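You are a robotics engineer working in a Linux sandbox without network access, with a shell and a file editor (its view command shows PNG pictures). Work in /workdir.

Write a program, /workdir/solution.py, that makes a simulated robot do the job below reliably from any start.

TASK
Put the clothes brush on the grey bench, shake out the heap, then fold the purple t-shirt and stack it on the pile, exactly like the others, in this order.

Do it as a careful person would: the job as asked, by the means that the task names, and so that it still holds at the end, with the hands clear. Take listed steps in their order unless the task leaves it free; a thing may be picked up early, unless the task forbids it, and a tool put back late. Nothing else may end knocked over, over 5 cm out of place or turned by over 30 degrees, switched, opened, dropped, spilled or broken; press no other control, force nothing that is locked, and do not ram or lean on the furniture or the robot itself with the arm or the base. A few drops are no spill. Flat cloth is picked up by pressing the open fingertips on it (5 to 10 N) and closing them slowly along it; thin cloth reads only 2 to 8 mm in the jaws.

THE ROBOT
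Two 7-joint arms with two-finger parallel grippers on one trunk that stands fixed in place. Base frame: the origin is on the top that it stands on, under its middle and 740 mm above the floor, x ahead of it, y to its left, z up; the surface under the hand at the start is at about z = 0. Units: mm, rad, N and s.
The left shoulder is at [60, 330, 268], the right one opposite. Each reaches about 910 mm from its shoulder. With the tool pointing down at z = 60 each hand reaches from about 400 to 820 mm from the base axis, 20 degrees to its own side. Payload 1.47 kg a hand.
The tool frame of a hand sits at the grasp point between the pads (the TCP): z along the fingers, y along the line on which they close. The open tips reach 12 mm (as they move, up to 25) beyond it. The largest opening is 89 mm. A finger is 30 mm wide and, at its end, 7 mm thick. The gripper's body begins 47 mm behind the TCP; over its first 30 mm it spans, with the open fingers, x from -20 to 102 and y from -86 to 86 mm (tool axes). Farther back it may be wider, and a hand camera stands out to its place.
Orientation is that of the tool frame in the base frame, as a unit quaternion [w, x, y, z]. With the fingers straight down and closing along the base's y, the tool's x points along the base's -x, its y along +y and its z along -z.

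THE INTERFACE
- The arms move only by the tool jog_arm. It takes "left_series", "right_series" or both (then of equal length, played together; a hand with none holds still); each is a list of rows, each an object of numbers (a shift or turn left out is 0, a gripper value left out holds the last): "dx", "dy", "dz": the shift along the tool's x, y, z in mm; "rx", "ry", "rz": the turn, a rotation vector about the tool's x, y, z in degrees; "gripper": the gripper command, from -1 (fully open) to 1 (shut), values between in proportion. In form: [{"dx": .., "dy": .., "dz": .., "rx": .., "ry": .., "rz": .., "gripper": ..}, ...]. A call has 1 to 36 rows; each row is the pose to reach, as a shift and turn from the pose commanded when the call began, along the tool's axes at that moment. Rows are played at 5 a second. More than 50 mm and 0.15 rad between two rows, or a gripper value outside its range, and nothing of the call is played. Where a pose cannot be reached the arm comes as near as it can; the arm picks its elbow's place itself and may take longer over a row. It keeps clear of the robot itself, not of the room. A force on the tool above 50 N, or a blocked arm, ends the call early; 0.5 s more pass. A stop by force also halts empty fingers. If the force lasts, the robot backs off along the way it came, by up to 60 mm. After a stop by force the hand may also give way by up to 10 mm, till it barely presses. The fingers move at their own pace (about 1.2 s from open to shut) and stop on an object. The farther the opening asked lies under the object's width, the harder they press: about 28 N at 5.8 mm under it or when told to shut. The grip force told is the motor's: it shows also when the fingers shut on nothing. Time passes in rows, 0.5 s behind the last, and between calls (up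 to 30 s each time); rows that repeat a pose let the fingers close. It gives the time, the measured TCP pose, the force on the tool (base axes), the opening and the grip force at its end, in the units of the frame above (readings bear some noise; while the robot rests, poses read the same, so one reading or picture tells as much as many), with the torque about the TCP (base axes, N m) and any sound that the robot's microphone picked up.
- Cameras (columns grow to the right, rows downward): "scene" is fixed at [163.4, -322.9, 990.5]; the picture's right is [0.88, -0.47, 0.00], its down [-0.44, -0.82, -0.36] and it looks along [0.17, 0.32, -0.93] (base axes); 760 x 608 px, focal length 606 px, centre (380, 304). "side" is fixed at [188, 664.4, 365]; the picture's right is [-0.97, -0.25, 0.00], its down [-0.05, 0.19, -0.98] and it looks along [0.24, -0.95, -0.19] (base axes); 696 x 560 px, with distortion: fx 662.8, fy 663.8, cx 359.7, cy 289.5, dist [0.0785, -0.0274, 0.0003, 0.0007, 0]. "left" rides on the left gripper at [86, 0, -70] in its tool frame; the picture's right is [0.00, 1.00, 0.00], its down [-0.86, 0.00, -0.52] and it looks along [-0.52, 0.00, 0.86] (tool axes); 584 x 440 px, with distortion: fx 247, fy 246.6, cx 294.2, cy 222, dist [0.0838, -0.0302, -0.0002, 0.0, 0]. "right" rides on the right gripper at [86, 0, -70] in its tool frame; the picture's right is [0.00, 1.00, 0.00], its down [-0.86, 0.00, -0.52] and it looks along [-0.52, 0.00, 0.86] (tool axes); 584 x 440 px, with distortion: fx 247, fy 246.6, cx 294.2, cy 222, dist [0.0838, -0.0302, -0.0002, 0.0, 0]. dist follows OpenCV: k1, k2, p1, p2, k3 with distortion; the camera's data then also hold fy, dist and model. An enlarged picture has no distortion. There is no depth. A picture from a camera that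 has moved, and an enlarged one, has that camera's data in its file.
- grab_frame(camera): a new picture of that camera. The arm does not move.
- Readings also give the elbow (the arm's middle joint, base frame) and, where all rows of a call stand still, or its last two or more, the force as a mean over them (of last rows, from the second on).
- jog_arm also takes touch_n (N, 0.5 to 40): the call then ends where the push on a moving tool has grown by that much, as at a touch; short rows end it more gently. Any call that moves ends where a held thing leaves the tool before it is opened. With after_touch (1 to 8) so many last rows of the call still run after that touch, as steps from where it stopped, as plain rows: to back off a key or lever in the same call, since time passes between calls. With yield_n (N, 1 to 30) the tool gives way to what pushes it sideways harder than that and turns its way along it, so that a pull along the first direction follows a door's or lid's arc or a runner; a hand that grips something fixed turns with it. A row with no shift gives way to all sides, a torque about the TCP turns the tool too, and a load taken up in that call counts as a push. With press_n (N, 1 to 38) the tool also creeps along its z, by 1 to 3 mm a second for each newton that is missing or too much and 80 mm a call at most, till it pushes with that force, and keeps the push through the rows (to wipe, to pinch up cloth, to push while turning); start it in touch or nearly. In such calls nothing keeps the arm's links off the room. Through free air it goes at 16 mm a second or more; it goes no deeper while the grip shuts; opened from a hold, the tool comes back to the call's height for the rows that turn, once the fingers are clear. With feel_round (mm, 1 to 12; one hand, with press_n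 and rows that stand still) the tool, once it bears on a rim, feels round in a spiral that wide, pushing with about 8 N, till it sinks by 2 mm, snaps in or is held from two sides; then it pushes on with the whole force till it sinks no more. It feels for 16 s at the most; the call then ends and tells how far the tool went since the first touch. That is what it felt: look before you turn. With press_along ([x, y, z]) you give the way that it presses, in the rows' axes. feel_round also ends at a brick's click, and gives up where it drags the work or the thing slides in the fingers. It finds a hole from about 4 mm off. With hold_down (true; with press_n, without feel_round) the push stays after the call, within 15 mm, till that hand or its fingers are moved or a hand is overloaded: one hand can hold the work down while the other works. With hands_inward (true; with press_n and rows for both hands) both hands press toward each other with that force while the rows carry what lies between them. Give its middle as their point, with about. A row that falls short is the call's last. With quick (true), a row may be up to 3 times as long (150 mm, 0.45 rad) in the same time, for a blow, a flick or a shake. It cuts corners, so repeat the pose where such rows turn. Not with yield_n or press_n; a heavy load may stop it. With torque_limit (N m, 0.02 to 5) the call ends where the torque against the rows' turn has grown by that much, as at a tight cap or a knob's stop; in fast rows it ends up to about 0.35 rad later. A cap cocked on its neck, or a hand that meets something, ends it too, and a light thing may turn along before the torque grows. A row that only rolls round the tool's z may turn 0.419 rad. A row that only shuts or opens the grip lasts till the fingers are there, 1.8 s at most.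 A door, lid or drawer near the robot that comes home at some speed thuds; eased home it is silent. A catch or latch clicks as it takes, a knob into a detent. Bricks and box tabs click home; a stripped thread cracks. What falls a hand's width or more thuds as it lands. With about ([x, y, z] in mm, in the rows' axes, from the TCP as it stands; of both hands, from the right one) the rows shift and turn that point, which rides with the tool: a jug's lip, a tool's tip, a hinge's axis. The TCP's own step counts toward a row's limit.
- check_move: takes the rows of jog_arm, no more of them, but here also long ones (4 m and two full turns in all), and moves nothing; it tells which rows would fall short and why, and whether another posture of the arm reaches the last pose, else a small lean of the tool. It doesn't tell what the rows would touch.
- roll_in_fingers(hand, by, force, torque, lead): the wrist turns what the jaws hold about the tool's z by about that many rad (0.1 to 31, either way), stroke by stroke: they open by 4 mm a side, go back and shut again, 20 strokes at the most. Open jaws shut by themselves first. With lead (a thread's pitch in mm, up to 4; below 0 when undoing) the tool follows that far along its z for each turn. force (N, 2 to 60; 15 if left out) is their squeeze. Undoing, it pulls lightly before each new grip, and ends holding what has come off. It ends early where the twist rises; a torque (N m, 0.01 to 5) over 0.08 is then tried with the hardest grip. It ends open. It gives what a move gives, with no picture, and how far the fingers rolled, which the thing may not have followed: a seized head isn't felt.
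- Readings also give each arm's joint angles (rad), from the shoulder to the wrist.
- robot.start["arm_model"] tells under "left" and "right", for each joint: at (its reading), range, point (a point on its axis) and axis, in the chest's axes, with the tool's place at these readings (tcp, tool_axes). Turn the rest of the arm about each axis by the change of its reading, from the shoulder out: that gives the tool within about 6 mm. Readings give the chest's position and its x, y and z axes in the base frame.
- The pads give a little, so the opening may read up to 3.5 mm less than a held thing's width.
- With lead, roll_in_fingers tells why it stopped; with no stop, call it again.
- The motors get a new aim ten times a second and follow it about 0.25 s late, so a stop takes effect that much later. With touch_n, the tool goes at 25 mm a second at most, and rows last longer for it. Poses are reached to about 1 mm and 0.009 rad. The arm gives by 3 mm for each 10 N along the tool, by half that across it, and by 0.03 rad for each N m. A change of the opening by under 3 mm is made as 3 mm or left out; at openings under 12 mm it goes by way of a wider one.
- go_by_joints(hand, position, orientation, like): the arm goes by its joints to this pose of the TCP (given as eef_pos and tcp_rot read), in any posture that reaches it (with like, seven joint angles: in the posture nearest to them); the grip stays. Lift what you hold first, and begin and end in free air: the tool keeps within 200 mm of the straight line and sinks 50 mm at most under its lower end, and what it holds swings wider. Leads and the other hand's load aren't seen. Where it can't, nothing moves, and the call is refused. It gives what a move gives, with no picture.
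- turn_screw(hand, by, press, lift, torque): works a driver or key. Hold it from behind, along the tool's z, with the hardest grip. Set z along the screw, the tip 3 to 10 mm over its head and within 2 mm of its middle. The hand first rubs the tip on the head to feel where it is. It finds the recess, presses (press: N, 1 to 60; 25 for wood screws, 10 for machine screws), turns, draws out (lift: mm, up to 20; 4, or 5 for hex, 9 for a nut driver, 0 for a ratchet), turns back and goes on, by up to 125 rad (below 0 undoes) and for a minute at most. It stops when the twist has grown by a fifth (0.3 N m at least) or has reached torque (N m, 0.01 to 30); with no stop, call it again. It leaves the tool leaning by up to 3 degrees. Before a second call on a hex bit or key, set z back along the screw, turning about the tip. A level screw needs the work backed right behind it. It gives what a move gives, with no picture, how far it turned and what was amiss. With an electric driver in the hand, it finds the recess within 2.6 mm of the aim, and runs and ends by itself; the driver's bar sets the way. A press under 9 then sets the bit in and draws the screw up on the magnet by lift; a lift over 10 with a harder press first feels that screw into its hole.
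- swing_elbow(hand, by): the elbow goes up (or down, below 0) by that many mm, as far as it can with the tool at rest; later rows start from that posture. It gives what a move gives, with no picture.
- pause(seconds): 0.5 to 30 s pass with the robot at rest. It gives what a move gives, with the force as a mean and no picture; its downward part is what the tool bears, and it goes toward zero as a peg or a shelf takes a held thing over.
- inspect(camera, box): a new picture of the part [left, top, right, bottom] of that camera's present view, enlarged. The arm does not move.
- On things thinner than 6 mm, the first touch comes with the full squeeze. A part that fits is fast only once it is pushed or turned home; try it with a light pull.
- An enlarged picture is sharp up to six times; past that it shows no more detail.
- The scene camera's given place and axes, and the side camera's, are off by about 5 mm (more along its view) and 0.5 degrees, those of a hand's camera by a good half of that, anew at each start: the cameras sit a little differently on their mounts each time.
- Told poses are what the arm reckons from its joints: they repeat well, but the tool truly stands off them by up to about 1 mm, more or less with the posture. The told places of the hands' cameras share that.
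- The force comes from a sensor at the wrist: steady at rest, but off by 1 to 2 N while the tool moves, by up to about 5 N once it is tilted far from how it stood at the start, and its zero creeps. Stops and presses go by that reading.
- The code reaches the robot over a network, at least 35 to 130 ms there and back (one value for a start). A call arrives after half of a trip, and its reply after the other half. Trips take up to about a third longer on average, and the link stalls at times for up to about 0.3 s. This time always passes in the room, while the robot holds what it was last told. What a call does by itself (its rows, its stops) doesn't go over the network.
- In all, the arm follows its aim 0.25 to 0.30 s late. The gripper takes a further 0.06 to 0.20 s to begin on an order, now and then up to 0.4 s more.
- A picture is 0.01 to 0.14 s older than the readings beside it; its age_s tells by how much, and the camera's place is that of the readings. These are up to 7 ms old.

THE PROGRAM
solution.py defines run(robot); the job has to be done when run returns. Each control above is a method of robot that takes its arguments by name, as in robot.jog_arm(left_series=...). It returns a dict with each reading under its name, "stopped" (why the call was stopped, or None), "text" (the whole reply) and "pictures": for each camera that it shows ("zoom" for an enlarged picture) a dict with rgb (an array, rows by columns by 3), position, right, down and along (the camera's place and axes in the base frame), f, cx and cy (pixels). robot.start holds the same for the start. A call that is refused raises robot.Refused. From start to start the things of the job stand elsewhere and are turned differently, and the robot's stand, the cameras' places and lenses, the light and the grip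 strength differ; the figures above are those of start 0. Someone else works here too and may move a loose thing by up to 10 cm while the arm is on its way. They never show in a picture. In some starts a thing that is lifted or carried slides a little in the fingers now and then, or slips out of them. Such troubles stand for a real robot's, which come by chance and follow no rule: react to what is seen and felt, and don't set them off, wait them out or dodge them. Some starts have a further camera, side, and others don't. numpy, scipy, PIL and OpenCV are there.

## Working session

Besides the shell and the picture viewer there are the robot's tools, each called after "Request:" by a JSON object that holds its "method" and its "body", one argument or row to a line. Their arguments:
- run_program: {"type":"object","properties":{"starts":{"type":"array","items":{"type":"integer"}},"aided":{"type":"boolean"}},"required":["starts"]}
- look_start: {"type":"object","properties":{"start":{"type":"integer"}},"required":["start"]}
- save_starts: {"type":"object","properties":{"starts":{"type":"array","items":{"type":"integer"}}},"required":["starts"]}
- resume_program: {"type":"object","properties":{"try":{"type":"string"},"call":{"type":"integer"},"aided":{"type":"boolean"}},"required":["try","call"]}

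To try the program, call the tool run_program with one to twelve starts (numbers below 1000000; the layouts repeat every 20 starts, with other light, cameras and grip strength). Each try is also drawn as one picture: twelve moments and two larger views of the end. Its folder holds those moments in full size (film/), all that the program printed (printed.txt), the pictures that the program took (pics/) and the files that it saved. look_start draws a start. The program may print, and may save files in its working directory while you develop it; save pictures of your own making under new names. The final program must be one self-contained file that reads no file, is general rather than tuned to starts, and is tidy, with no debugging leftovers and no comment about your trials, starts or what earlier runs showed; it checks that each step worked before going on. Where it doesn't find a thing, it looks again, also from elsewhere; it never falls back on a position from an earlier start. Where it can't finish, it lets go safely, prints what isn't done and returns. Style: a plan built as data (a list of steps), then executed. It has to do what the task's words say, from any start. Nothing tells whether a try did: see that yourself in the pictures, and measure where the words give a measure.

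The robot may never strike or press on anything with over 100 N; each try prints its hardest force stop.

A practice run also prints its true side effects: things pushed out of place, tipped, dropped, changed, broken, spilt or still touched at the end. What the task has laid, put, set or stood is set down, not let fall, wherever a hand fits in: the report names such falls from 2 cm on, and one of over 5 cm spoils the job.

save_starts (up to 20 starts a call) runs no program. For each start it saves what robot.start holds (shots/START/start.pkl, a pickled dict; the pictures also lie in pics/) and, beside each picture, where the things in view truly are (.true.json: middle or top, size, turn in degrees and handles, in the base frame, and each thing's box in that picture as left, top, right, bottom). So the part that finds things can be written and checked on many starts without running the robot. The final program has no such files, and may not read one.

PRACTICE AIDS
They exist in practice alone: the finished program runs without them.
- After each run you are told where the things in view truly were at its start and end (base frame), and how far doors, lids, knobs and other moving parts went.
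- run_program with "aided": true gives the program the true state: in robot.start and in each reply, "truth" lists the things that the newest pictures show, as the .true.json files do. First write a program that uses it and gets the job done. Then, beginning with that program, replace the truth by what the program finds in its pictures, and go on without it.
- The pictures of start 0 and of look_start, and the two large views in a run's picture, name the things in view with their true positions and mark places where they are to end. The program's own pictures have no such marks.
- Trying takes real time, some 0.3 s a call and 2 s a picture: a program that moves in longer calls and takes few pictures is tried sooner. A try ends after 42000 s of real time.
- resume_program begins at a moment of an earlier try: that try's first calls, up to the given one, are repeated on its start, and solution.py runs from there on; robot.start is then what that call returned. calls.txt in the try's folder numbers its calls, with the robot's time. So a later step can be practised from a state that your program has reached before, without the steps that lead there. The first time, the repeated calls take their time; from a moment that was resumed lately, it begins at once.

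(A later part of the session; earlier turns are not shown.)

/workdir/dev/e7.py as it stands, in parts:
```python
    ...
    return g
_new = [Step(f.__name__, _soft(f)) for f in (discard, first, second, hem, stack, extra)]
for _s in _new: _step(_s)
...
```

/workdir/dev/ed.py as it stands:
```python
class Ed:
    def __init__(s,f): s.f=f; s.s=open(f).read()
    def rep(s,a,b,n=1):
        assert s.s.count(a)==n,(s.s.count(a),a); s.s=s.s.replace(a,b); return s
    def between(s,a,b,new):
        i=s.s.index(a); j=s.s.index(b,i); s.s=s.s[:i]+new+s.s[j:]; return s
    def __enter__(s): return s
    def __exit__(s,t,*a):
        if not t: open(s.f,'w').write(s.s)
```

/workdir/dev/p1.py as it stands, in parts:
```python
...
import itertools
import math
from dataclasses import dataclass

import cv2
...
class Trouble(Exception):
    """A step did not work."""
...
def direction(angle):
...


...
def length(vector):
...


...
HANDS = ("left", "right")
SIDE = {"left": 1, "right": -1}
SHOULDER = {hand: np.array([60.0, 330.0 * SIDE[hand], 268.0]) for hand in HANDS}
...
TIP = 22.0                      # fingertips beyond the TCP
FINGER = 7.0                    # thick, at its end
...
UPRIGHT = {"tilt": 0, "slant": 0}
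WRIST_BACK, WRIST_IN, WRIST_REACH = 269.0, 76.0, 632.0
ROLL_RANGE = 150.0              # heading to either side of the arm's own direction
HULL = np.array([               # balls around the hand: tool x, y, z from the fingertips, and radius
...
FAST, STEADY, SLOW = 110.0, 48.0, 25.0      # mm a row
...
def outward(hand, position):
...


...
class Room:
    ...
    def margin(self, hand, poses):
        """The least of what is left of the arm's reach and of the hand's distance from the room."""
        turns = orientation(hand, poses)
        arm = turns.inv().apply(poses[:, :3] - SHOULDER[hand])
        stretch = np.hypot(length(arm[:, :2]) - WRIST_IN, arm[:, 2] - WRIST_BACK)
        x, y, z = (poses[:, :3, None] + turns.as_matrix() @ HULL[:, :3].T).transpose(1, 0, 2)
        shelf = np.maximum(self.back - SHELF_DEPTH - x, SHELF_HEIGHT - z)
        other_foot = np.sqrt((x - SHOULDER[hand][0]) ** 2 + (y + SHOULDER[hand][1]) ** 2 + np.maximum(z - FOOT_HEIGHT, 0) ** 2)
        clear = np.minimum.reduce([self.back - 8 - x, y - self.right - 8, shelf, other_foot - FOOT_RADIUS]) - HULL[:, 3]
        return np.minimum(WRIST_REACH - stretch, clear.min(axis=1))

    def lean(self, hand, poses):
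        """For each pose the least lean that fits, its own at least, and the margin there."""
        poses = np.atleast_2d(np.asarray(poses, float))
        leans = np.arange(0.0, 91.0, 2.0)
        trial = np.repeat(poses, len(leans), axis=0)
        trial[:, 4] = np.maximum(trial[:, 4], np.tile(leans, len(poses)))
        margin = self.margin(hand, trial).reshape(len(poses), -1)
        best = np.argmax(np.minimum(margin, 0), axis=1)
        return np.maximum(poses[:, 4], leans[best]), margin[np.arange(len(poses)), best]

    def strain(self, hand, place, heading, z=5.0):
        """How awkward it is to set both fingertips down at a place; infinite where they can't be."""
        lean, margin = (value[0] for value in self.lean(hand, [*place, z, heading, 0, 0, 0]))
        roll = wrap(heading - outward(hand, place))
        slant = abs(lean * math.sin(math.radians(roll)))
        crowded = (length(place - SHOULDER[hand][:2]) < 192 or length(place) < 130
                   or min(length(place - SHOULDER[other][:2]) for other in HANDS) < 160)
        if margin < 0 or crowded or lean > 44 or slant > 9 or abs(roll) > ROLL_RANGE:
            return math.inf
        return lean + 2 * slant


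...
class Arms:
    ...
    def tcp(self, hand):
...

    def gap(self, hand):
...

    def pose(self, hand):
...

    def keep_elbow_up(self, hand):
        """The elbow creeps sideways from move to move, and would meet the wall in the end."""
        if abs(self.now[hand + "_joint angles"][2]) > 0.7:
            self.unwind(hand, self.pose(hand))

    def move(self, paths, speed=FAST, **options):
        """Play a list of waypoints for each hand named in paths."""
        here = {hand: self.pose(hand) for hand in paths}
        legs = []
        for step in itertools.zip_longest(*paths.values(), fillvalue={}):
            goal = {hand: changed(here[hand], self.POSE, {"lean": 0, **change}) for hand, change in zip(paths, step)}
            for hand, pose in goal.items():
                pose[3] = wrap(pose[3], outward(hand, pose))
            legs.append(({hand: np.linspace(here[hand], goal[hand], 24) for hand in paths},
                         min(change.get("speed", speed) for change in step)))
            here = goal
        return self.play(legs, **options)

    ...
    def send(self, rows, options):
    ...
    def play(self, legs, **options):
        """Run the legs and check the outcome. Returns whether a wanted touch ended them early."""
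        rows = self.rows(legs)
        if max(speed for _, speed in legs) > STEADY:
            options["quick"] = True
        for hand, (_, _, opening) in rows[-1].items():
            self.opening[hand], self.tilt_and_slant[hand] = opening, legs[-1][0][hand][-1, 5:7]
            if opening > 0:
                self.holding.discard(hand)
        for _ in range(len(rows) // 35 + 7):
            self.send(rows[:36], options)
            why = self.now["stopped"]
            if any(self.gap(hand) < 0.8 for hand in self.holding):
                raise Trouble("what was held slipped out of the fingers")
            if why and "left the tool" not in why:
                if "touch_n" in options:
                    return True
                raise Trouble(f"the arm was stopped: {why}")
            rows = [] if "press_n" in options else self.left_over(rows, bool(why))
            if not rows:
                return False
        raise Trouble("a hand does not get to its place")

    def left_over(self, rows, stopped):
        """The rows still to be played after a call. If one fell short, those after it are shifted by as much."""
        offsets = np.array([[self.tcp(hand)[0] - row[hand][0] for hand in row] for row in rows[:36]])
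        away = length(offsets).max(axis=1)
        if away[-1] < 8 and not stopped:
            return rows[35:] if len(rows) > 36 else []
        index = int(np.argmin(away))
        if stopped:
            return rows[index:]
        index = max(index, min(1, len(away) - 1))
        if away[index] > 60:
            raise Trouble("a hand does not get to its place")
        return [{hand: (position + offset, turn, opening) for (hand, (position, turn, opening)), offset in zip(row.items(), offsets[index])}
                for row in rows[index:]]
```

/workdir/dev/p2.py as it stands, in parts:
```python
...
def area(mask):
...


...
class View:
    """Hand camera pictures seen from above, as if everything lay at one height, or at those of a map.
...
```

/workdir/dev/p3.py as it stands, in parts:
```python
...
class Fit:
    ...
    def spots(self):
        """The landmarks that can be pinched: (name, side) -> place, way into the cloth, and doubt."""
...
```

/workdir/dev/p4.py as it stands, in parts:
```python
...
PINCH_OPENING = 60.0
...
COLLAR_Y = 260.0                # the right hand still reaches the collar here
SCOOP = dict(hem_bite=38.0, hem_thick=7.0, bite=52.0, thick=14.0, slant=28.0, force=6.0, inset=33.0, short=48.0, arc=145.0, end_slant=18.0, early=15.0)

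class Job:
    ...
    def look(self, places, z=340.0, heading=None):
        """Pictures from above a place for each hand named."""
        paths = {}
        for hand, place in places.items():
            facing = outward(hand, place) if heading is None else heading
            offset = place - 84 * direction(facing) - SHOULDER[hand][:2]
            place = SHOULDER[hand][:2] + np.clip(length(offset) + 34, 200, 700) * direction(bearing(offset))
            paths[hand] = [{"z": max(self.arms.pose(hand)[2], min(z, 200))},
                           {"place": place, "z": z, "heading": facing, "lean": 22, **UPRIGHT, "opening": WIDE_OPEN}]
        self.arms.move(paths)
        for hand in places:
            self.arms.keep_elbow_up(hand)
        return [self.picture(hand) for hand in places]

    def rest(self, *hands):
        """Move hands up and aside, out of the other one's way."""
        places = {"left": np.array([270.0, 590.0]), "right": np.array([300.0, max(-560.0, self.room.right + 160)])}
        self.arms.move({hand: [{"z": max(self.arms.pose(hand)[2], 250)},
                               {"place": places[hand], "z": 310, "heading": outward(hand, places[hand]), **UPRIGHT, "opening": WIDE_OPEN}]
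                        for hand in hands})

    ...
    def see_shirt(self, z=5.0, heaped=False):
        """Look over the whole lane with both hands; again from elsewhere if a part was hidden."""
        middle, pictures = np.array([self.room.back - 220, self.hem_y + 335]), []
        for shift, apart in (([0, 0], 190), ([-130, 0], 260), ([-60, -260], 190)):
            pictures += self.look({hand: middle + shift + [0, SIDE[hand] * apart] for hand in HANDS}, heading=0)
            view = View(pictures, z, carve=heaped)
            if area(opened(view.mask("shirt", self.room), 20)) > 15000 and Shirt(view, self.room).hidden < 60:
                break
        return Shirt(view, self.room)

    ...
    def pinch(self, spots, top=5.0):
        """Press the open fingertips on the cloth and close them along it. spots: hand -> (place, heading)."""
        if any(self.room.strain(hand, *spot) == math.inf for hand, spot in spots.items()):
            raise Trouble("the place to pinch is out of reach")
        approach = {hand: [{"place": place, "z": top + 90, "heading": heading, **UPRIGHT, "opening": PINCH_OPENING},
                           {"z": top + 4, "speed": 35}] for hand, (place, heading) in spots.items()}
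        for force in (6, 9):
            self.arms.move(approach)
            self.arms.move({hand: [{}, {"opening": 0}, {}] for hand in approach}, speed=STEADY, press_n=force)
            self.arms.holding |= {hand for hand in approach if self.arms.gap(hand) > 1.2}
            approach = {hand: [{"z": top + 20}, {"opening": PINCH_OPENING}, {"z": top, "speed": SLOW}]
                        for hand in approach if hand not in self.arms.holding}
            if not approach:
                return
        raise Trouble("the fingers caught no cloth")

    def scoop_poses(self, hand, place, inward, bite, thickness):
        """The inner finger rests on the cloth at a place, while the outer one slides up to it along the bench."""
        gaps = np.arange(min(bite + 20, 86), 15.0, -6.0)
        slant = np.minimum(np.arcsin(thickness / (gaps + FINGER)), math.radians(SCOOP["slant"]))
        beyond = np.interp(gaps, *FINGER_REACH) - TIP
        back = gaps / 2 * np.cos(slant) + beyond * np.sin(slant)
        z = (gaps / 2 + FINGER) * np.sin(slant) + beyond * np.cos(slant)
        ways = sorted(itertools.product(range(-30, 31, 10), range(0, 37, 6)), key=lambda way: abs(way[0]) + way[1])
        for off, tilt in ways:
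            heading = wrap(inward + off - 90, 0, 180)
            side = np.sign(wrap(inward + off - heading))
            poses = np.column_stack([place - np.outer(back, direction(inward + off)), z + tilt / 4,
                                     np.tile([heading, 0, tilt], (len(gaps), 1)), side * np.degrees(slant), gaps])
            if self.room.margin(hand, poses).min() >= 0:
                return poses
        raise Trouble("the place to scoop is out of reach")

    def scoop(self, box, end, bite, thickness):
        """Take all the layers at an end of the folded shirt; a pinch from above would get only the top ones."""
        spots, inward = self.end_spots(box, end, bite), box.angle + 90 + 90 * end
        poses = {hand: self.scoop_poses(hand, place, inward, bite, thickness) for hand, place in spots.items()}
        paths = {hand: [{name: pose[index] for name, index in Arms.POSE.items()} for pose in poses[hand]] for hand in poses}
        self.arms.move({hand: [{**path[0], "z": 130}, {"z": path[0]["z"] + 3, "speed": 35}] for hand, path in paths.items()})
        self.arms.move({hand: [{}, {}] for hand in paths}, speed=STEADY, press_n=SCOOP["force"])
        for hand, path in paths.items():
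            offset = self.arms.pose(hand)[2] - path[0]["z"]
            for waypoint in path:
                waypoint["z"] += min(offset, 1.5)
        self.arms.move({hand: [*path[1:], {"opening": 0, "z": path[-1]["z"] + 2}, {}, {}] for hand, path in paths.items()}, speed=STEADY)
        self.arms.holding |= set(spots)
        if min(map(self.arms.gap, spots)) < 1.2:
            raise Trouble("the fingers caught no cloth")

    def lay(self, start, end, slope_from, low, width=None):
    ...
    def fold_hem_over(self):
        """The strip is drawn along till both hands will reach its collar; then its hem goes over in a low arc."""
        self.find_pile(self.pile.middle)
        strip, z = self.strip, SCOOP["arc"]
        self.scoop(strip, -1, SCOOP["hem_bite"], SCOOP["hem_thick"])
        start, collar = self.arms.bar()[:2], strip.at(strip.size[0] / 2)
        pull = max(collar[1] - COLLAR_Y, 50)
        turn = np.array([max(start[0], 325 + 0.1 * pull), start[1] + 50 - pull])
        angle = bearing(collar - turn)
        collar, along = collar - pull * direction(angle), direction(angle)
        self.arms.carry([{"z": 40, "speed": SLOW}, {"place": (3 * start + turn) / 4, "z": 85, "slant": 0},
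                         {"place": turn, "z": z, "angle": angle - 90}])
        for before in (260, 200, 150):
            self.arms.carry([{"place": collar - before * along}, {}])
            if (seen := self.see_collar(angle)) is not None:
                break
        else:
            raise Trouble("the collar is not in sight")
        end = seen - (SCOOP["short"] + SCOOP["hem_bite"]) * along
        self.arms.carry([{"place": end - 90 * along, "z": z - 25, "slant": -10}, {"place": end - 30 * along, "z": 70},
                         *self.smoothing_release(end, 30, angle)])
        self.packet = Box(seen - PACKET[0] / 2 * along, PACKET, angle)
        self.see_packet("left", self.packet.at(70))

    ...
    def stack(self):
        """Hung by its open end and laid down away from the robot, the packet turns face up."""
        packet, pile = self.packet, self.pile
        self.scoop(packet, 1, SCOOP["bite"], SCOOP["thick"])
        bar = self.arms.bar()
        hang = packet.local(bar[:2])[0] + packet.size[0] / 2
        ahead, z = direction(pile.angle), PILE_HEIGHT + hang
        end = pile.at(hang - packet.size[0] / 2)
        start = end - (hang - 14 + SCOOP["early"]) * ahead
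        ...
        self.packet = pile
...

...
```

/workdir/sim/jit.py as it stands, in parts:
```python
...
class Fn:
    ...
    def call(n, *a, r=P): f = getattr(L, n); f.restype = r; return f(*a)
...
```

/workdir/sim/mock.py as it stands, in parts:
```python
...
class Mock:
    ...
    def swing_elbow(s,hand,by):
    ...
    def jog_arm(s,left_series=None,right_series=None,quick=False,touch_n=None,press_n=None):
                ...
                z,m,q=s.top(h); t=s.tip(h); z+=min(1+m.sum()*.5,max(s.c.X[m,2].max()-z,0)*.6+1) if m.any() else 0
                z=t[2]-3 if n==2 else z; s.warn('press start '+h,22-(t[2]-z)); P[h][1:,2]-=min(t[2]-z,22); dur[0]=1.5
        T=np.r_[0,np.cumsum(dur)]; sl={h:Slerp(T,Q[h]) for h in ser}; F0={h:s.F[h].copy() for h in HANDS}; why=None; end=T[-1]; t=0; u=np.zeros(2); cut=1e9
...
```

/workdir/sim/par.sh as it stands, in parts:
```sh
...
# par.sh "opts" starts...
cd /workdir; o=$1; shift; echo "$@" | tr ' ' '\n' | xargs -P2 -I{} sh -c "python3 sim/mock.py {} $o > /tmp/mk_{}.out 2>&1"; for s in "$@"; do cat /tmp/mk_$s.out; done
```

```bash
cd /workdir && for s in 0 1 2 3 4 6 7 8 9 13 18 19; do echo "== $s"; grep -E "FIT|!!!!!|=====|lay_toward|lay_away|LENIENT|check_shape" runs/010_start$s/log.txt | cut -c1-170 | grep -v "look over\|brush\|make room" | sed -e 's/(hem, [-0-9]*)/H/g; s/(shoulder, [-0-9]*)/S/g; s/(sleeve, [-0-9]*)/V/g' | head -22; done 2>&1 | cut -c1-150 | head -190
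```

```text
== 0
  72.0 ===== shake out the heap real 2 min
 154.9 ===== spread the shirt real 31 min
 157.8 FIT 4 809.6 held [[643.1, -139.9], [19.4, 123.4]] up True ends None (H, H, S, S, V, V)
 193.3 FIT 5 -68.9 held [[516.1, -112.0], [7.6, 210.6]] up False ends None (H, S)
 193.3 !!!!! spread the shirt Trouble('no two corners of the shirt can be made out')
 193.3 ===== shake out the heap real 41 min
 279.2 ===== spread the shirt real 63 min
 281.5 FIT 9 577.3 held [[53.5, -123.6], [643.3, 205.7]] up True ends None (H, H, S, V)
 314.4 FIT 10 476.6 held [[13.2, 63.0], [586.3, 244.1]] up False ends [[562.0, 340.0], [374.0, -183.9]] (H, H, S, V)
 314.4 ===== fold the first side real 72 min
 340.2 FIT 11 753.7 held [[20.8, 44.9], [639.8, 104.2]] up False ends None (H, S, S)
 340.2 !!!!! fold the first side Trouble('the shirt does not lie spread')
 340.2 ===== spread the shirt real 78 min
 343.2 FIT 12 738.8 held [[21.1, 43.0], [639.9, 104.7]] up False ends None (H, S, S)
 374.5 FIT 13 553.0 held [[33.3, 148.0], [620.9, 229.9]] up False ends [[470.2, 342.5], [387.5, -210.7]] (H, H, S, S)
 374.5 ===== fold the first side real 86 min
 402.8 FIT 14 754.4 held [[12.4, 40.2], [618.9, 123.2]] up False ends None (H, S, S)
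 402.8 !!!!! fold the first side Trouble('the shirt does not lie spread')
 402.8 ===== spread the shirt real 92 min
 405.6 FIT 15 753.5 held [[13.3, 49.6], [621.3, 121.2]] up False ends None (H, S, S)
 437.9 FIT 16 503.0 held [[63.3, 181.7], [640.8, 219.6]] up False ends None (H, H, S, S)
 469.4 FIT 17 362.1 held [[49.2, 178.6], [604.4, 268.0]] up True ends [[471.4, 328.4], [347.2, -197.6]] (H, H, S, S)
== 1
  66.8 ===== shake out the heap real 3 min
 147.7 ===== spread the shirt real 33 min
 150.8 FIT 4 647.0 held [[209.0, 329.3], [629.9, -227.0]] up False ends None (H, S, S, V, V)
 185.0 FIT 5 373.7 held [[113.7, 243.9], [681.6, 157.0]] up True ends [[416.0, 334.9], [455.5, -215.0]] (H, H, S, S, V)
 185.0 ===== fold the first side real 42 min
 214.4 !!!!! fold the first side Trouble('a hand did not get to its place')
 214.4 ===== spread the shirt real 50 min
 217.4 FIT 6 -159.7 held [[1.0, 284.1], [575.4, 300.6]] up True ends [[334.3, 330.6], [317.6, -275.0]] (H, S)
 217.4 ===== fold the first side real 50 min
 245.6 FIT 7 784.2 held [[7.8, -15.7], [656.4, -41.7]] up True ends None (H, H, S, S, V, V)
 245.6 !!!!! fold the first side Trouble('the shirt does not lie spread')
 245.6 ===== spread the shirt real 57 min
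 248.0 FIT 8 777.5 held [[2.3, -35.1], [651.5, -34.8]] up True ends None (H, H, S, S, V, V)
 281.0 FIT 9 810.8 held [[42.3, 243.7], [634.3, 280.9]] up True ends [[375.3, 386.7], [335.0, -204.5]] (H, H, S, S)
 281.0 ===== fold the first side real 67 min
 309.2 FIT 10 933.3 held [[23.3, -145.5], [646.7, -144.4]] up True ends [[504.4, 320.5], [506.9, -277.2]] (H, H, S, S)
 309.2 ===== fold the second side real 74 min
 328.6 > check_shape (Shirt, Box([367.6, 31.1], (683.3, 285.4), 90.9), (660, 284.0), (45, 25), 18) 
 328.6 ===== fold the hem under real 78 min
 358.9 > check_shape (Shirt, Box([443.0, -121.6], (374.3, 317.9), 1.9), (366.0, 284.0), (24, 22), 15) 
 358.9 LENIENT the folded shirt measures 374 by 318 mm
 358.9 > check_shape (Shirt, Box([443.0, -121.6], (374.3, 317.9), 1.9), (366.0, 284.0), (90, 130), 90) 
== 2
  73.2 ===== shake out the heap real 2 min
 162.9 ===== spread the shirt real 32 min
 165.8 FIT 4 635.0 held [[139.3, 346.8], [638.6, -214.9]] up False ends None (H, S, S, V, V)
 198.5 FIT 5 751.1 held [[35.2, 208.1], [610.1, 275.8]] up True ends [[390.7, 412.7], [340.5, -143.8]] (H, H, S, S)
 198.5 ===== fold the first side real 41 min
 226.4 FIT 6 906.3 held [[31.6, -133.7], [645.2, -149.7]] up True ends [[501.3, 382.4], [505.7, -213.7]] (H, H, S, S, V)
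 226.4 ===== fold the second side real 47 min
 248.3 > check_shape (Shirt, Box([356.2, 95.4], (677.9, 287.7), 90.8), (660, 284.0), (45, 25), 18) 
 248.3 ===== fold the hem under real 53 min
 274.2 > check_shape (Shirt, Box([445.4, -81.4], (386.5, 359.7), -2.5), (366.0, 284.0), (24, 22), 15) 
 274.2 LENIENT the folded shirt measures 387 by 360 mm
 274.2 > check_shape (Shirt, Box([445.4, -81.4], (386.5, 359.7), -2.5), (366.0, 284.0), (90, 130), 90) 
 274.2 ===== put the tray back real 60 min
 304.4 ===== stack the shirt on the pile real 60 min
 340.7 > check_shape (Shirt, Box([414.5, -476.3], (376.6, 372.9), 11.7), (366.0, 284.0), (24, 22), 15) 
 340.7 LENIENT the folded shirt measures 377 by 373 mm
 340.7 > check_shape (Shirt, Box([414.5, -476.3], (376.6, 372.9), 11.7), (366.0, 284.0), (90, 130), 90) 
 369.5 > check_shape (Shirt, Box([404.1, -458.8], (374.9, 392.9), 16.9), (366.0, 284.0), (24, 22), 15) 
 369.5 LENIENT the folded shirt measures 375 by 393 mm
 369.5 > check_shape (Shirt, Box([404.1, -458.8], (374.9, 392.9), 16.9), (366.0, 284.0), (90, 130), 90) 
 372.6 !!!!! stack the shirt on the pile Trouble('a hand did not get to its place')
== 3
  70.1 ===== shake out the heap real 2 min
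 153.4 ===== spread the shirt real 34 min
 156.2 FIT 4 14.0 held [[80.7, -287.1], [602.0, 217.6]] up False ends None (H, H, V)
 156.2 !!!!! spread the shirt Trouble('no two corners of the shirt can be made out')
 156.2 ===== shake out the heap real 34 min
 213.9 ===== spread the shirt real 50 min
 216.9 FIT 7 898.7 held [[153.9, -351.5], [668.0, 193.4]] up True ends None (H, S, S, V, V)
 250.3 FIT 8 692.0 held [[54.1, 214.5], [623.3, 251.8]] up False ends [[432.0, 464.1], [366.6, -117.1]] (H, H, S, S)
 250.3 ===== fold the first side real 59 min
 280.5 FIT 9 719.5 held [[3.4, 31.0], [639.1, 180.1]] up False ends [[460.3, 407.8], [297.2, -153.5]] (H, S, V)
 314.7 FIT 11 935.2 held [[25.8, 73.2], [673.7, -24.9]] up True ends None (H, H, S, S, V, V)
 314.7 !!!!! fold the first side Trouble('the shirt does not lie spread')
 314.7 ===== spread the shirt real 75 min
 320.6 FIT 13 937.9 held [[25.1, 72.9], [673.2, -23.7]] up True ends None (H, H, S, S, V, V)
 354.2 FIT 14 545.5 held [[-16.2, 63.3], [560.8, 256.0]] up True ends [[511.9, 457.7], [358.4, -99.8]] (H, H, S, V)
 354.2 ===== fold the first side real 82 min
 385.4 FIT 16 723.0 held [[-10.0, -25.8], [625.8, -142.2]] up True ends None (H, H, S, S, V)
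 385.4 !!!!! fold the first side Trouble('the shirt does not lie spread')
 385.4 ===== spread the shirt real 89 min
 390.6 FIT 18 714.2 held [[-10.7, -25.0], [624.9, -142.9]] up True ends None (H, H, S, S, V)
 423.4 FIT 19 442.2 held [[26.3, 167.0], [589.0, 263.2]] up True ends [[425.7, 437.3], [356.5, -111.8]] (H, H, S, S)
 423.4 ===== fold the first side real 96 min
== 4
  66.4 ===== shake out the heap real 2 min
  87.4 !!!!! shake out the heap Trouble('the fingers caught no cloth')
  92.7 ===== shake out the heap real 4 min
 113.3 !!!!! shake out the heap Trouble('the fingers caught no cloth')
 119.7 ===== shake out the heap real 6 min
 127.7 !!!!! shake out the heap Trouble('the arm was stopped: stopped in row 7 (right hand): the arm was blocked (forearm on something outside); the c
 127.7 ===== shake out the heap real 6 min
 134.3 !!!!! shake out the heap Trouble('the arm was stopped: stopped in row 7 (right hand): the force on the tool passed its limit at 64 N (the readi
== 6
  61.8 ===== shake out the heap real 1 min
 149.7 ===== spread the shirt real 32 min
 152.0 FIT 4 429.5 held [[205.0, 343.0], [672.8, -215.1]] up False ends None (H, S, S, V)
 179.2 FIT 5 332.5 held [[502.3, -264.4], [2.8, -77.0]] up False ends [[549.3, -92.8], [331.4, 402.0]] (H, S)
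 179.2 ===== fold the first side real 39 min
 205.3 FIT 6 714.9 held [[54.5, 174.5], [652.2, 86.5]] up False ends [[276.4, 418.7], [369.5, -143.4]] (S, S)
 240.8 FIT 8 974.4 held [[33.7, -127.1], [647.0, -131.1]] up False ends [[469.7, 429.4], [472.4, -159.0]] (H, H, S, S)
 271.6 FIT 10 848.5 held [[23.7, -116.7], [642.8, -124.3]] up False ends [[450.6, 430.2], [461.2, -165.0]] (H, S, S)
 299.2 FIT 12 676.3 held [[12.5, 104.1], [625.9, 135.9]] up True ends None (H, H, S)
 299.2 !!!!! fold the first side Trouble('the first side does not fold')
 299.2 ===== spread the shirt real 67 min
 304.3 FIT 14 668.0 held [[12.9, 108.8], [626.6, 134.7]] up True ends None (H, H, S)
 338.4 FIT 15 763.8 held [[52.3, 184.3], [648.5, 203.3]] up False ends [[437.3, 486.7], [412.7, -106.4]] (H, H, S, S)
 338.4 ===== fold the first side real 76 min
 369.4 FIT 17 754.2 held [[20.6, 147.6], [637.6, 115.5]] up True ends [[313.3, 401.7], [343.5, -183.7]] (H, S, S)
 402.2 FIT 19 999.7 held [[34.2, -149.9], [645.7, -122.3]] up True ends [[470.4, 418.3], [456.9, -171.5]] (H, S, S, V)
 430.6 FIT 20 708.7 held [[27.8, 139.5], [644.8, 133.6]] up True ends [[327.6, 427.1], [324.6, -166.4]] (H, S, S)
 430.6 ===== fold the second side real 96 min
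 449.2 > check_shape (Shirt, Box([447.4, 146.4], (681.0, 290.6), 88.4), (660, 284.0), (45, 25), 18) 
 449.2 ===== fold the hem under real 100 min
 478.6 > check_shape (Shirt, Box([407.7, -6.2], (365.0, 357.9), 3.2), (366.0, 284.0), (24, 22), 15) 
 478.6 LENIENT the folded shirt measures 365 by 358 mm
== 7
  69.7 ===== shake out the heap real 2 min
 155.9 ===== spread the shirt real 34 min
 159.0 FIT 4 785.5 held [[165.8, 354.0], [624.3, -221.5]] up True ends None (H, S, V, V)
 191.8 FIT 5 722.4 held [[92.5, 220.0], [648.5, 197.0]] up False ends [[400.6, 411.8], [422.8, -165.1]] (H, H, S, S)
 191.8 ===== fold the first side real 42 min
 219.3 FIT 6 687.2 held [[18.6, 108.6], [648.5, 110.8]] up False ends [[302.2, 349.0], [301.1, -236.0]] (H, S)
 248.1 FIT 7 769.3 held [[32.2, -97.3], [650.4, -80.7]] up True ends None (H, S, S)
 248.1 !!!!! fold the first side Trouble('the shirt does not lie spread')
 248.1 ===== spread the shirt real 56 min
 251.3 FIT 8 752.6 held [[38.0, -106.1], [655.8, -77.4]] up True ends [[476.2, 348.6], [444.1, -233.6]] (H, S, S)
 251.3 ===== fold the first side real 56 min
 277.4 FIT 9 771.0 held [[33.6, 126.4], [641.7, 104.5]] up True ends [[276.9, 333.5], [307.1, -241.3]] (H, S, S)
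 307.1 FIT 10 649.2 held [[38.3, -115.5], [653.0, -92.0]] up True ends [[492.5, 349.7], [458.0, -231.8]] (H, S, S)
 337.2 FIT 11 675.7 held [[28.9, 132.1], [638.5, 96.3]] up True ends [[286.6, 335.8], [313.0, -252.0]] (H, S, S)
 363.0 FIT 12 719.7 held [[26.7, -112.6], [645.4, -93.4]] up True ends [[488.2, 347.4], [456.9, -241.4]] (H, S)
 363.0 !!!!! fold the first side Trouble('the first side does not fold')
 363.0 ===== spread the shirt real 83 min
 365.5 FIT 13 692.1 held [[33.2, -122.0], [651.4, -90.2]] up True ends [[489.7, 346.2], [457.1, -241.7]] (H, S, S)
 365.5 ===== fold the first side real 83 min
 390.3 FIT 14 728.8 held [[32.1, 137.9], [646.2, 100.7]] up True ends [[281.4, 342.8], [308.8, -248.4]] (H, S, S)
 417.4 FIT 15 769.2 held [[43.9, -135.4], [655.8, -76.0]] up True ends [[499.2, 341.5], [443.3, -245.0]] (H, S, S)
 446.3 FIT 16 745.7 held [[25.1, 132.1], [642.9, 92.0]] up True ends [[283.8, 330.9], [317.4, -252.6]] (H, S, S)
== 8
  89.4 ===== shake out the heap real 2 min
 184.4 ===== spread the shirt real 33 min
 186.8 FIT 5 847.8 held [[147.6, -349.0], [646.3, 232.4]] up False ends None (H, S, S, V, V)
 222.5 FIT 7 775.7 held [[66.9, 204.5], [617.9, 197.3]] up True ends [[415.6, 586.7], [421.4, 13.6]] (H, H, S, S)
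 222.5 ===== fold the first side real 43 min
 254.4 FIT 9 944.1 held [[19.7, -115.1], [642.1, -158.1]] up True ends [[448.4, 585.1], [479.5, -12.7]] (H, H, S, V)
 254.4 ===== fold the second side real 50 min
 281.3 > check_shape (Shirt, Box([332.5, 289.0], (681.9, 277.3), 91.6), (660, 284.0), (45, 25), 18) 
 281.3 ===== fold the hem under real 55 min
 284.4 !!!!! fold the hem under Trouble('a hand did not get to its place')
 284.4 ===== shake out the heap real 55 min
 301.4 !!!!! shake out the heap Refused('row 1 steps farther than a row can; nothing moved')
 305.8 ===== shake out the heap real 59 min
 396.3 ===== spread the shirt real 81 min
 401.6 FIT 20 923.4 held [[-26.9, -100.3], [623.8, 212.0]] up True ends None (H, H, S)
 439.9 FIT 22 920.2 held [[29.9, 175.2], [632.8, 217.1]] up False ends [[429.6, 599.3], [398.3, 28.7]] (H, H, S, S)
 439.9 ===== fold the first side real 90 min
 471.6 FIT 24 872.8 held [[24.2, 129.4], [648.4, 121.2]] up True ends [[397.1, 563.8], [395.6, -28.9]] (H, S, S)
 506.5 FIT 26 916.1 held [[32.3, -129.9], [654.1, -120.0]] up True ends [[462.4, 566.3], [454.0, -23.7]] (H, S, S, V)
 506.5 ===== fold the second side real 103 min
 532.5 > check_shape (Shirt, Box([336.4, 283.8], (681.0, 294.6), 90.5), (660, 284.0), (45, 25), 18) 
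 532.5 ===== fold the hem under real 107 min
== 9
== 13
  65.5 ===== shake out the heap real 2 min
 151.9 ===== spread the shirt real 31 min
 154.4 FIT 4 848.1 held [[165.1, -355.3], [202.7, 353.4]] up True ends None (H, H, V, V)
 187.1 FIT 5 914.3 held [[93.0, -329.7], [600.3, 236.6]] up False ends None (H, S, S, V, V)
 219.7 FIT 6 188.4 held [[42.3, 175.6], [600.3, 190.5]] up True ends None (H, S, S)
 250.5 FIT 7 549.4 held [[30.1, 187.8], [609.4, -212.8]] up True ends None (H, H, S, S, V, V)
 277.7 FIT 8 -637.2 held [[361.5, -70.1], [129.7, 363.1]] up False ends None (V)
 277.7 !!!!! spread the shirt Trouble('no two corners of the shirt can be made out')
 277.7 ===== shake out the heap real 65 min
 335.8 ===== spread the shirt real 81 min
 338.2 FIT 11 522.1 held [[86.7, -160.7], [698.8, 181.0]] up True ends None (H, H, S, V)
 371.4 FIT 12 1013.1 held [[52.9, 90.8], [606.3, 210.5]] up False ends [[538.1, 548.2], [411.1, -16.5]] (H, H, S, V)
 371.4 ===== fold the first side real 92 min
 404.5 FIT 14 863.6 held [[29.9, 148.2], [645.8, 135.2]] up True ends [[361.3, 487.3], [375.3, -98.6]] (H, H, S, S)
 440.4 FIT 16 973.3 held [[29.6, -133.7], [651.1, -153.3]] up True ends [[463.0, 508.9], [475.8, -87.4]] (H, H, S, S, V)
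 440.4 ===== fold the second side real 104 min
 463.0 > check_shape (Shirt, Box([332.4, 222.0], (677.2, 283.4), 92.9), (660, 284.0), (45, 25), 18) 
 463.0 ===== fold the hem under real 108 min
 467.2 !!!!! fold the hem under Trouble('a hand did not get to its place')
```

```bash
cd /workdir && grep -h "press_n" runs/010_start*/log.txt | sed -e 's/\[[-0-9, ]*\] gap/gap/g; s/q3 [-0-9.]*//g' | awk '{$1="";print}' | grep -E "press_n: 9|gap 0\.|gap 1\.[01]" | cut -c1-200 | head -30; grep -h "press_n" runs/010_start*/log.txt | wc -l
```

```text
 jog 7 {press_n: 6} | l gap 0.0 g22.9 F[0.3, 0.2, 0.1]
 jog 7 {press_n: 9} | l gap 0.0 g22.2 F[-1.4, 0.1, 9.0]
 jog 7 {press_n: 6} | l gap 0.0 g22.8 F[-0.1, 0.0, 0.7]
 jog 7 {press_n: 9} | l gap 0.0 g20.1 F[-1.7, 0.7, 9.1]
 jog 7 {press_n: 6} | l gap 8.4 g16.5 F[8.4, 23.3, 12.4] | r gap 0.9 g21.3 F[-8.5, -22.4, 7.7]
 jog 7 {press_n: 9} | r gap 0.9 g21.1 F[-6.1, -25.5, 10.8]
 jog 7 {press_n: 6} | l gap 0.0 g23.3 F[-0.4, -0.2, 5.9]
 jog 7 {press_n: 9} | l gap 0.6 g0.1 F[-2.7, -1.7, 9.2]
147
```

```bash
cd /workdir && python3 - <<'E'
import sys; sys.path.insert(0,'dev')
from ed import Ed
with Ed('dev/p1.py') as e:
    e.rep("import math\n","import math\nimport re\n")
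    e.rep("WRIST_BACK, WRIST_IN, WRIST_REACH = 269.0, 76.0, 632.0\n","WRIST_BACK, WRIST_IN, WRIST_REACH = 269.0, 76.0, (185.0, 632.0)\n")
    e.rep("        return np.minimum(WRIST_REACH - stretch, clear.min(axis=1))","        return np.minimum.reduce([stretch - WRIST_REACH[0], WRIST_REACH[1] - stretch, clear.min(axis=1)])")
    e.between("    def lean(self, hand, poses):","    def strain(",'''    def lean(self, hand, poses):
        """For each pose the lean nearest to its own that fits, and the margin there."""
        poses = np.atleast_2d(np.asarray(poses, float))
        changes = np.array(sorted(range(-20, 91, 2), key=abs), float)
        trial = np.repeat(poses, len(changes), axis=0)
        trial[:, 4] = np.clip(trial[:, 4] + np.tile(changes, len(poses)), -20, 90)
        margin = self.margin(hand, trial).reshape(len(poses), -1)
        best = np.arange(len(poses)), np.argmax(np.minimum(margin, 0), axis=1)
        return trial[:, 4].reshape(margin.shape)[best], margin[best]

''')
    e.rep("""        crowded = (length(place - SHOULDER[hand][:2]) < 192 or length(place) < 130
                   or min(length(place - SHOULDER[other][:2]) for other in HANDS) < 160)
""","""        crowded = length(place) < 130 or min(length(place - SHOULDER[other][:2]) for other in HANDS) < 160
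""")
    e.rep("        return lean + 2 * slant","        return abs(lean) + 2 * slant")
    e.between("    def keep_elbow_up(self, hand):","    def move(",'''    def keep_elbow_up(self, hand):
        """The elbow creeps sideways from move to move, and would meet the wall or the other arm in the end."""
        position, turn = self.tcp(hand)
        sideways = direction(outward(hand, position - turn.apply([0, 0, WRIST_BACK - TIP])) + 90)
        if abs((self.now[hand + "_elbow"] - SHOULDER[hand])[:2] @ sideways) > 50:
            self.now = self.robot.swing_elbow(hand=hand, by=200)

''')
    e.between("        for _ in range(len(rows) // 35 + 7):","\0" if False else "    def left_over",'''        for _ in range(len(rows) // 35 + 6):
            self.send(rows[:36], options)
            why = self.now["stopped"]
            if any(self.gap(hand) < 0.8 for hand in self.holding):
                raise Trouble("what was held slipped out of the fingers")
            if why and "left the tool" not in why:
                if "touch_n" in options:
                    return True
                raise Trouble(f"the arm was stopped: {why}")
            if "press_n" in options:
                return False
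            rows = self.left_over(rows, bool(why))
            for hand in legs[0][0]:
                self.keep_elbow_up(hand)
            if not rows:
                return False
        raise Trouble("a hand does not get to its place")

''')
    i=e.s.index("    def left_over"); e.s=e.s[:i]+'''    def left_over(self, rows, stopped):
        """The rows still to be played after a call. If one fell short, those after it are shifted by as much."""
        offsets = np.array([[self.tcp(hand)[0] - row[hand][0] for hand in row] for row in rows[:36]])
        away = length(offsets).max(axis=1)
        short = [int(re.findall(r"\\d+", note)[0]) for name, note in self.now.items() if "out of reach" in name]
        if stopped:
            return rows[int(np.argmin(away)):]
        if not short:
            return rows[35:] if len(rows) > 36 else []
        index = min(short) - 1
        if away[index] > 40:
            raise Trouble("a hand does not get to its place")
        return [{hand: (position + offset, turn, opening) for (hand, (position, turn, opening)), offset in zip(row.items(), offsets[index])}
                for row in rows[index + 1:]]
'''
with Ed('dev/p4.py') as e:
    e.rep("""        for hand in places:
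            self.arms.keep_elbow_up(hand)
""","")
    e.rep("""{"z": max(self.arms.pose(hand)[2], 250)},""","""{"z": max(self.arms.pose(hand)[2], 160)},""")
    e.rep("""        for shift, apart in (([0, 0], 190), ([-130, 0], 260), ([-60, -260], 190)):
            pictures += self.look({hand: middle + shift + [0, SIDE[hand] * apart] for hand in HANDS}, heading=0)
            view = View(pictures, z, carve=heaped)
            if area(""","""        for shift, apart in (([0, 0], 190), ([-130, 0], 260), ([-60, -260], 190)):
            pictures += self.look({hand: middle + shift + [0, SIDE[hand] * apart] for hand in HANDS}, heading=0)
            if heaped and len(pictures) < 4:
                continue
            view = View(pictures, z, carve=heaped)
            if area(""")
    e.between("        approach = {hand: [{\"place\": place, \"z\": top + 90","    def scoop_poses(",'''        self.arms.move({hand: [{"place": place, "z": top + 90, "heading": heading, **UPRIGHT, "opening": PINCH_OPENING},
                               {"z": top + 4, "speed": 35}] for hand, (place, heading) in spots.items()})
        self.arms.move({hand: [{}, {"opening": 0}, {}] for hand in spots}, speed=STEADY, press_n=6)
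        self.check_caught(spots)

    def check_caught(self, hands):
        if min(map(self.arms.gap, hands)) < 1.2:
            raise Trouble("the fingers caught no cloth")
        self.arms.holding |= set(hands)

''')
    e.rep("""        self.arms.holding |= set(spots)
        if min(map(self.arms.gap, spots)) < 1.2:
            raise Trouble("the fingers caught no cloth")
""","        self.check_caught(spots)\n")
    e.rep("""np.minimum(np.arcsin(thickness / (gaps + FINGER)), math.radians(SCOOP["slant"]))""","""np.minimum(np.arcsin(thickness / (gaps + FINGER)), math.radians(steepest))""")
    e.rep("def scoop_poses(self, hand, place, inward, bite, thickness):","def scoop_poses(self, hand, place, inward, bite, thickness, steepest):")
    e.rep("def scoop(self, box, end, bite, thickness):","def scoop(self, box, end, bite, thickness, steepest):")
    e.rep("self.scoop_poses(hand, place, inward, bite, thickness) for","self.scoop_poses(hand, place, inward, bite, thickness, steepest) for")
    e.rep("""SCOOP["hem_bite"], SCOOP["hem_thick"])""","""SCOOP["hem_bite"], SCOOP["hem_thick"], SCOOP["hem_slant"])""")
    e.rep("""SCOOP["bite"], SCOOP["thick"])""","""SCOOP["bite"], SCOOP["thick"], SCOOP["slant"])""")
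    e.rep("hem_thick=7.0, bite=52.0, thick=14.0, slant=28.0, force=6.0,","hem_thick=7.0, hem_slant=9.0, bite=52.0, thick=14.0, slant=24.0, force=4.0,")
    e.rep("""self.arms.move({hand: [{}, {}] for hand in paths}, speed=STEADY, press_n=SCOOP["force"])""","""self.arms.move({hand: [{}] * 5 for hand in paths}, speed=STEADY, press_n=SCOOP["force"])""")
with Ed('sim/mock.py') as e:
    e.rep("z=t[2]-3 if n==2 else z;","z=t[2]-3 if n==5 and G[h][-1]>5 else z;")
with Ed('dev/e7.py') as e:
    e.rep("(discard, first, second, hem, stack, extra)","(discard, first, second, hem, stack)")
E
time EXTRA=/workdir/dev/e7.py sim/par.sh "lim=200" $(seq 0 19) | sed -e 's/FAIL edges.*awake//'
```

```text
0 []  7s t 258 pics 25 swings 36 15s {'ARM-off right': (-150, 226, 'put the tray back'), 'ARM-pole right': (-94, 81, 'discard'), 'ARM-off left': (-130, 208, 'stack'), 'ARM-limit left': (-13, 179, 'stack'), 'ARM-limit right': (-12, 219, 'put the tray back'), 'shelf right': (-17, 193, 'stack'), 'ARM-low left': (-10, 203, 'stack'), 'ARM-low right': (-100, 226, 'put the tray back'), 'ik right': (-692, 226, 'put the tray back'), 'ARM-near right': (-46, 231, 'put the tray back')}
1 []  6s t 254 pics 25 swings 36 16s {'ARM-off left': (-128, 205, 'stack'), 'ARM-off right': (-149, 224, 'put the tray back'), 'ARM-pole right': (-89, 78, 'discard'), 'ARM-limit left': (-13, 176, 'stack'), 'ARM-arms': (-6, 166, 'hem'), 'ARM-limit right': (-13, 192, 'stack'), 'shelf right': (-16, 190, 'stack'), 'ARM-low left': (-11, 200, 'stack'), 'ARM-low right': (-100, 223, 'put the tray back'), 'ik right': (-653, 224, 'put the tray back'), 'ARM-near right': (-46, 228, 'put the tray back')}
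2 []  6s t 254 pics 25 swings 33 15s {'ARM-off left': (-117, 208, 'stack'), 'ARM-off right': (-139, 79, 'discard'), 'ARM-pole right': (-92, 81, 'discard'), 'ARM-limit left': (-10, 208, 'stack'), 'ARM-limit right': (-8, 182, 'stack'), 'shelf right': (-22, 195, 'stack'), 'ARM-shelf right': (-7, 196, 'stack')}
3 []  6s t 263 pics 25 swings 41 19s {'shelf left': (-6, 8, 'look over the bench'), 'shelf right': (-24, 199, 'stack'), 'ARM-off left': (-159, 92, 'discard'), 'ARM-off right': (-153, 72, 'make room'), 'ARM-pole right': (-75, 50, 'make room'), 'ARM-limit right': (-13, 202, 'stack'), 'ARM-low right': (-100, 71, 'make room'), 'ik right': (-693, 74, 'make room'), 'ARM-near right': (-46, 236, 'put the tray back'), 'ARM-pole left': (-88, 92, 'discard'), 'ARM-limit left': (-12, 111, 'first')}
4 []  7s t 231 pics 25 swings 25 15s {'shelf left': (-30, 184, 'stack'), 'shelf right': (-29, 182, 'stack'), 'ARM-pole left': (-57, 44, 'make room'), 'ARM-off left': (-76, 203, 'put the tray back'), 'ARM-off right': (-93, 182, 'stack'), 'ARM-rightwall right': (-110, 182, 'stack'), 'cloth on tray': (-2, 91, 'discard'), 'ARM-pole right': (-80, 169, 'stack'), 'ARM-limit right': (-14, 230, 'clear the hands'), 'ARM-shelf right': (-8, 186, 'stack'), 'ARM-shelf left': (-16, 184, 'stack'), 'hands': (-13, 187, 'stack')}
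5 []  6s t 232 pics 25 swings 25 14s {'shelf left': (-16, 186, 'stack'), 'shelf right': (-26, 183, 'stack'), 'ARM-off left': (-162, 81, 'discard'), 'ARM-off right': (-105, 78, 'discard'), 'ARM-limit right': (-14, 231, 'clear the hands'), 'ARM-rightwall right': (-115, 182, 'stack'), 'ARM-pole left': (-52, 204, 'put the tray back'), 'ARM-limit left': (-13, 92, 'discard'), 'ARM-shelf right': (-8, 186, 'stack'), 'ARM-shelf left': (-2, 187, 'stack'), 'hands': (-16, 187, 'stack')}
6 []  7s t 255 pics 25 swings 33 16s {'shelf left': (-19, 99, 'discard'), 'shelf right': (-27, 194, 'stack'), 'ARM-off right': (-153, 72, 'make room'), 'ARM-limit right': (-13, 198, 'stack'), 'ARM-low right': (-100, 71, 'make room'), 'ik right': (-663, 74, 'make room'), 'ARM-near right': (-46, 69, 'make room'), 'ARM-off left': (-67, 207, 'stack'), 'ARM-shelf right': (-1, 196, 'stack')}
7 []  6s t 256 pics 23 swings 46 17s {'shelf left': (-19, 99, 'discard'), 'shelf right': (-26, 191, 'stack'), 'ARM-off left': (-128, 91, 'discard'), 'ARM-off right': (-153, 73, 'make room'), 'ARM-pole right': (-57, 50, 'make room'), 'ARM-limit right': (-12, 162, 'hem'), 'ARM-low right': (-102, 69, 'make room'), 'ik right': (-729, 74, 'make room'), 'ARM-near right': (-46, 69, 'make room'), 'base right': (-3, 82, 'discard'), 'ARM-pole left': (-61, 93, 'discard'), 'ARM-limit left': (-13, 124, 'first'), 'ik left': (-5, 100, 'discard')}
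8 []  6s t 226 pics 25 swings 22 13s {'ARM-off left': (-79, 196, 'put the tray back'), 'ARM-off right': (-118, 158, 'hem'), 'ARM-limit right': (-15, 179, 'stack'), 'ARM-rightwall right': (-16, 179, 'stack'), 'shelf right': (-22, 177, 'stack'), 'ARM-shelf right': (-1, 177, 'stack'), 'ARM-pole left': (-52, 197, 'put the tray back')}
9 []  6s t 228 pics 25 swings 23 13s {'shelf left': (-35, 180, 'stack'), 'shelf right': (-25, 180, 'stack'), 'ARM-rightwall right': (-105, 179, 'stack'), 'ARM-off left': (-82, 201, 'put the tray back'), 'ARM-off right': (-91, 179, 'stack'), 'ARM-limit left': (-11, 94, 'discard'), 'ARM-pole right': (-79, 166, 'stack'), 'ARM-limit right': (-14, 227, 'clear the hands'), 'ARM-shelf left': (-20, 180, 'stack'), 'ARM-shelf right': (-3, 180, 'stack'), 'hands': (-10, 181, 'stack'), 'ARM-pole left': (-52, 201, 'put the tray back')}
10 []  7s t 261 pics 25 swings 38 15s {'shelf left': (-6, 8, 'look over the bench'), 'shelf right': (-16, 197, 'stack'), 'ARM-off left': (-120, 40, 'make room'), 'ARM-off right': (-150, 229, 'put the tray back'), 'ARM-pole right': (-90, 184, 'stack'), 'ARM-limit left': (-10, 212, 'stack'), 'ARM-limit right': (-13, 199, 'stack'), 'ARM-low right': (-100, 229, 'put the tray back'), 'ik right': (-687, 229, 'put the tray back'), 'ARM-near right': (-46, 234, 'put the tray back')}
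11 []  6s t 229 pics 25 swings 24 14s {'shelf left': (-30, 182, 'stack'), 'shelf right': (-25, 181, 'stack'), 'ARM-rightwall right': (-109, 180, 'stack'), 'ARM-off left': (-73, 202, 'put the tray back'), 'ARM-off right': (-94, 180, 'stack'), 'ARM-pole right': (-79, 168, 'stack'), 'ARM-limit right': (-12, 228, 'clear the hands'), 'ARM-shelf right': (-9, 185, 'stack'), 'ARM-shelf left': (-16, 183, 'stack'), 'hands': (-7, 185, 'stack'), 'ARM-pole left': (-52, 202, 'put the tray back')}
12 []  7s t 264 pics 25 swings 37 17s {'shelf left': (-8, 100, 'discard'), 'shelf right': (-23, 200, 'stack'), 'ARM-off left': (-132, 217, 'stack'), 'ARM-off right': (-154, 73, 'make room'), 'ARM-limit right': (-12, 51, 'make room'), 'ARM-low right': (-102, 70, 'make room'), 'ik right': (-729, 75, 'make room'), 'ARM-near right': (-46, 75, 'make room'), 'ARM-low left': (-90, 144, 'second'), 'ARM-pole left': (-23, 161, 'hem'), 'ARM-arms': (-72, 178, 'hem'), 'hands': (-65, 168, 'hem'), 'ARM-limit left': (-10, 184, 'hem'), 'ik left': (-74, 178, 'hem'), 'ARM-shelf right': (-19, 202, 'stack'), 'ARM-pole right': (-50, 226, 'put the tray back')}
13 []  6s t 258 pics 25 swings 38 17s {'ARM-off right': (-154, 63, 'make room'), 'ARM-limit right': (-13, 198, 'stack'), 'ARM-low right': (-100, 69, 'make room'), 'ik right': (-660, 227, 'put the tray back'), 'ARM-near right': (-46, 231, 'put the tray back'), 'ARM-off left': (-132, 89, 'discard'), 'ARM-pole left': (-46, 90, 'discard'), 'ARM-limit left': (-13, 145, 'second'), 'shelf right': (-24, 196, 'stack')}
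14 []  6s t 256 pics 25 swings 35 15s {'shelf left': (-8, 118, 'first'), 'shelf right': (-27, 197, 'stack'), 'ARM-off left': (-144, 41, 'make room'), 'ARM-off right': (-122, 77, 'discard'), 'ARM-pole right': (-91, 79, 'discard'), 'ARM-low left': (-87, 139, 'second'), 'ARM-limit left': (-13, 183, 'stack'), 'ARM-arms': (-6, 173, 'hem'), 'ARM-limit right': (-8, 184, 'stack'), 'ARM-shelf right': (-8, 198, 'stack')}
15 []  6s t 293 pics 27 swings 34 16s {'shelf left': (-6, 8, 'look over the bench'), 'shelf right': (-26, 208, 'stack'), 'ARM-off left': (-101, 65, 'make room'), 'ARM-off right': (-150, 238, 'put the tray back'), 'ARM-pole right': (-91, 98, 'discard'), 'ARM-limit right': (-15, 213, 'stack'), 'ARM-low right': (-100, 237, 'put the tray back'), 'ik right': (-692, 238, 'put the tray back'), 'ARM-near right': (-46, 236, 'put the tray back')}
16 []  6s t 233 pics 25 swings 24 15s {'shelf left': (-39, 181, 'stack'), 'shelf right': (-21, 182, 'stack'), 'ARM-rightwall right': (-91, 182, 'stack'), 'ARM-off left': (-149, 211, 'put the tray back'), 'ARM-off right': (-83, 78, 'discard'), 'ARM-limit left': (-12, 205, 'put the tray back'), 'ARM-pole right': (-81, 168, 'stack'), 'ARM-limit right': (-14, 200, 'put the tray back'), 'ARM-shelf left': (-23, 181, 'stack'), 'ARM-shelf right': (-6, 183, 'stack'), 'hands': (-18, 185, 'stack'), 'ARM-low left': (-100, 210, 'put the tray back'), 'ik left': (-662, 211, 'put the tray back'), 'ARM-near left': (-46, 209, 'put the tray back')}
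17 []  6s t 256 pics 25 swings 36 17s {'ARM-off right': (-150, 224, 'put the tray back'), 'ARM-pole right': (-91, 81, 'discard'), 'shelf left': (-1, 125, 'first'), 'ARM-off left': (-112, 206, 'stack'), 'ARM-limit left': (-12, 252, 'put the tray back'), 'ARM-limit right': (-13, 197, 'stack'), 'ARM-low right': (-100, 223, 'put the tray back'), 'ik right': (-669, 224, 'put the tray back'), 'ARM-near right': (-46, 229, 'put the tray back')}
18 []  6s t 263 pics 25 swings 41 17s {'shelf left': (-6, 8, 'look over the bench'), 'shelf right': (-20, 199, 'stack'), 'ARM-off right': (-149, 231, 'put the tray back'), 'ARM-pole right': (-92, 80, 'discard'), 'ARM-off left': (-116, 213, 'stack'), 'ARM-limit left': (-13, 150, 'second'), 'ARM-limit right': (-12, 224, 'put the tray back'), 'ARM-low right': (-100, 231, 'put the tray back'), 'ik right': (-653, 231, 'put the tray back'), 'ARM-near right': (-46, 229, 'put the tray back')}
19 []  6s t 261 pics 25 swings 40 18s {'ARM-off left': (-105, 211, 'stack'), 'ARM-off right': (-151, 228, 'put the tray back'), 'ARM-pole right': (-82, 80, 'discard'), 'ARM-pole left': (-21, 154, 'hem'), 'ARM-arms': (-74, 172, 'hem'), 'hands': (-65, 161, 'hem'), 'ARM-limit left': (-10, 178, 'hem'), 'ik left': (-74, 171, 'hem'), 'ARM-limit right': (-12, 220, 'put the tray back'), 'shelf right': (-13, 196, 'stack'), 'ARM-low left': (-71, 204, 'stack'), 'reach left': (-30, 205, 'stack'), 'ARM-low right': (-100, 228, 'put the tray back'), 'ik right': (-736, 229, 'put the tray back'), 'ARM-near right': (-46, 225, 'put the tray back')}
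real	2m45.639s
user	5m15.677s
sys	0m5.443s
```

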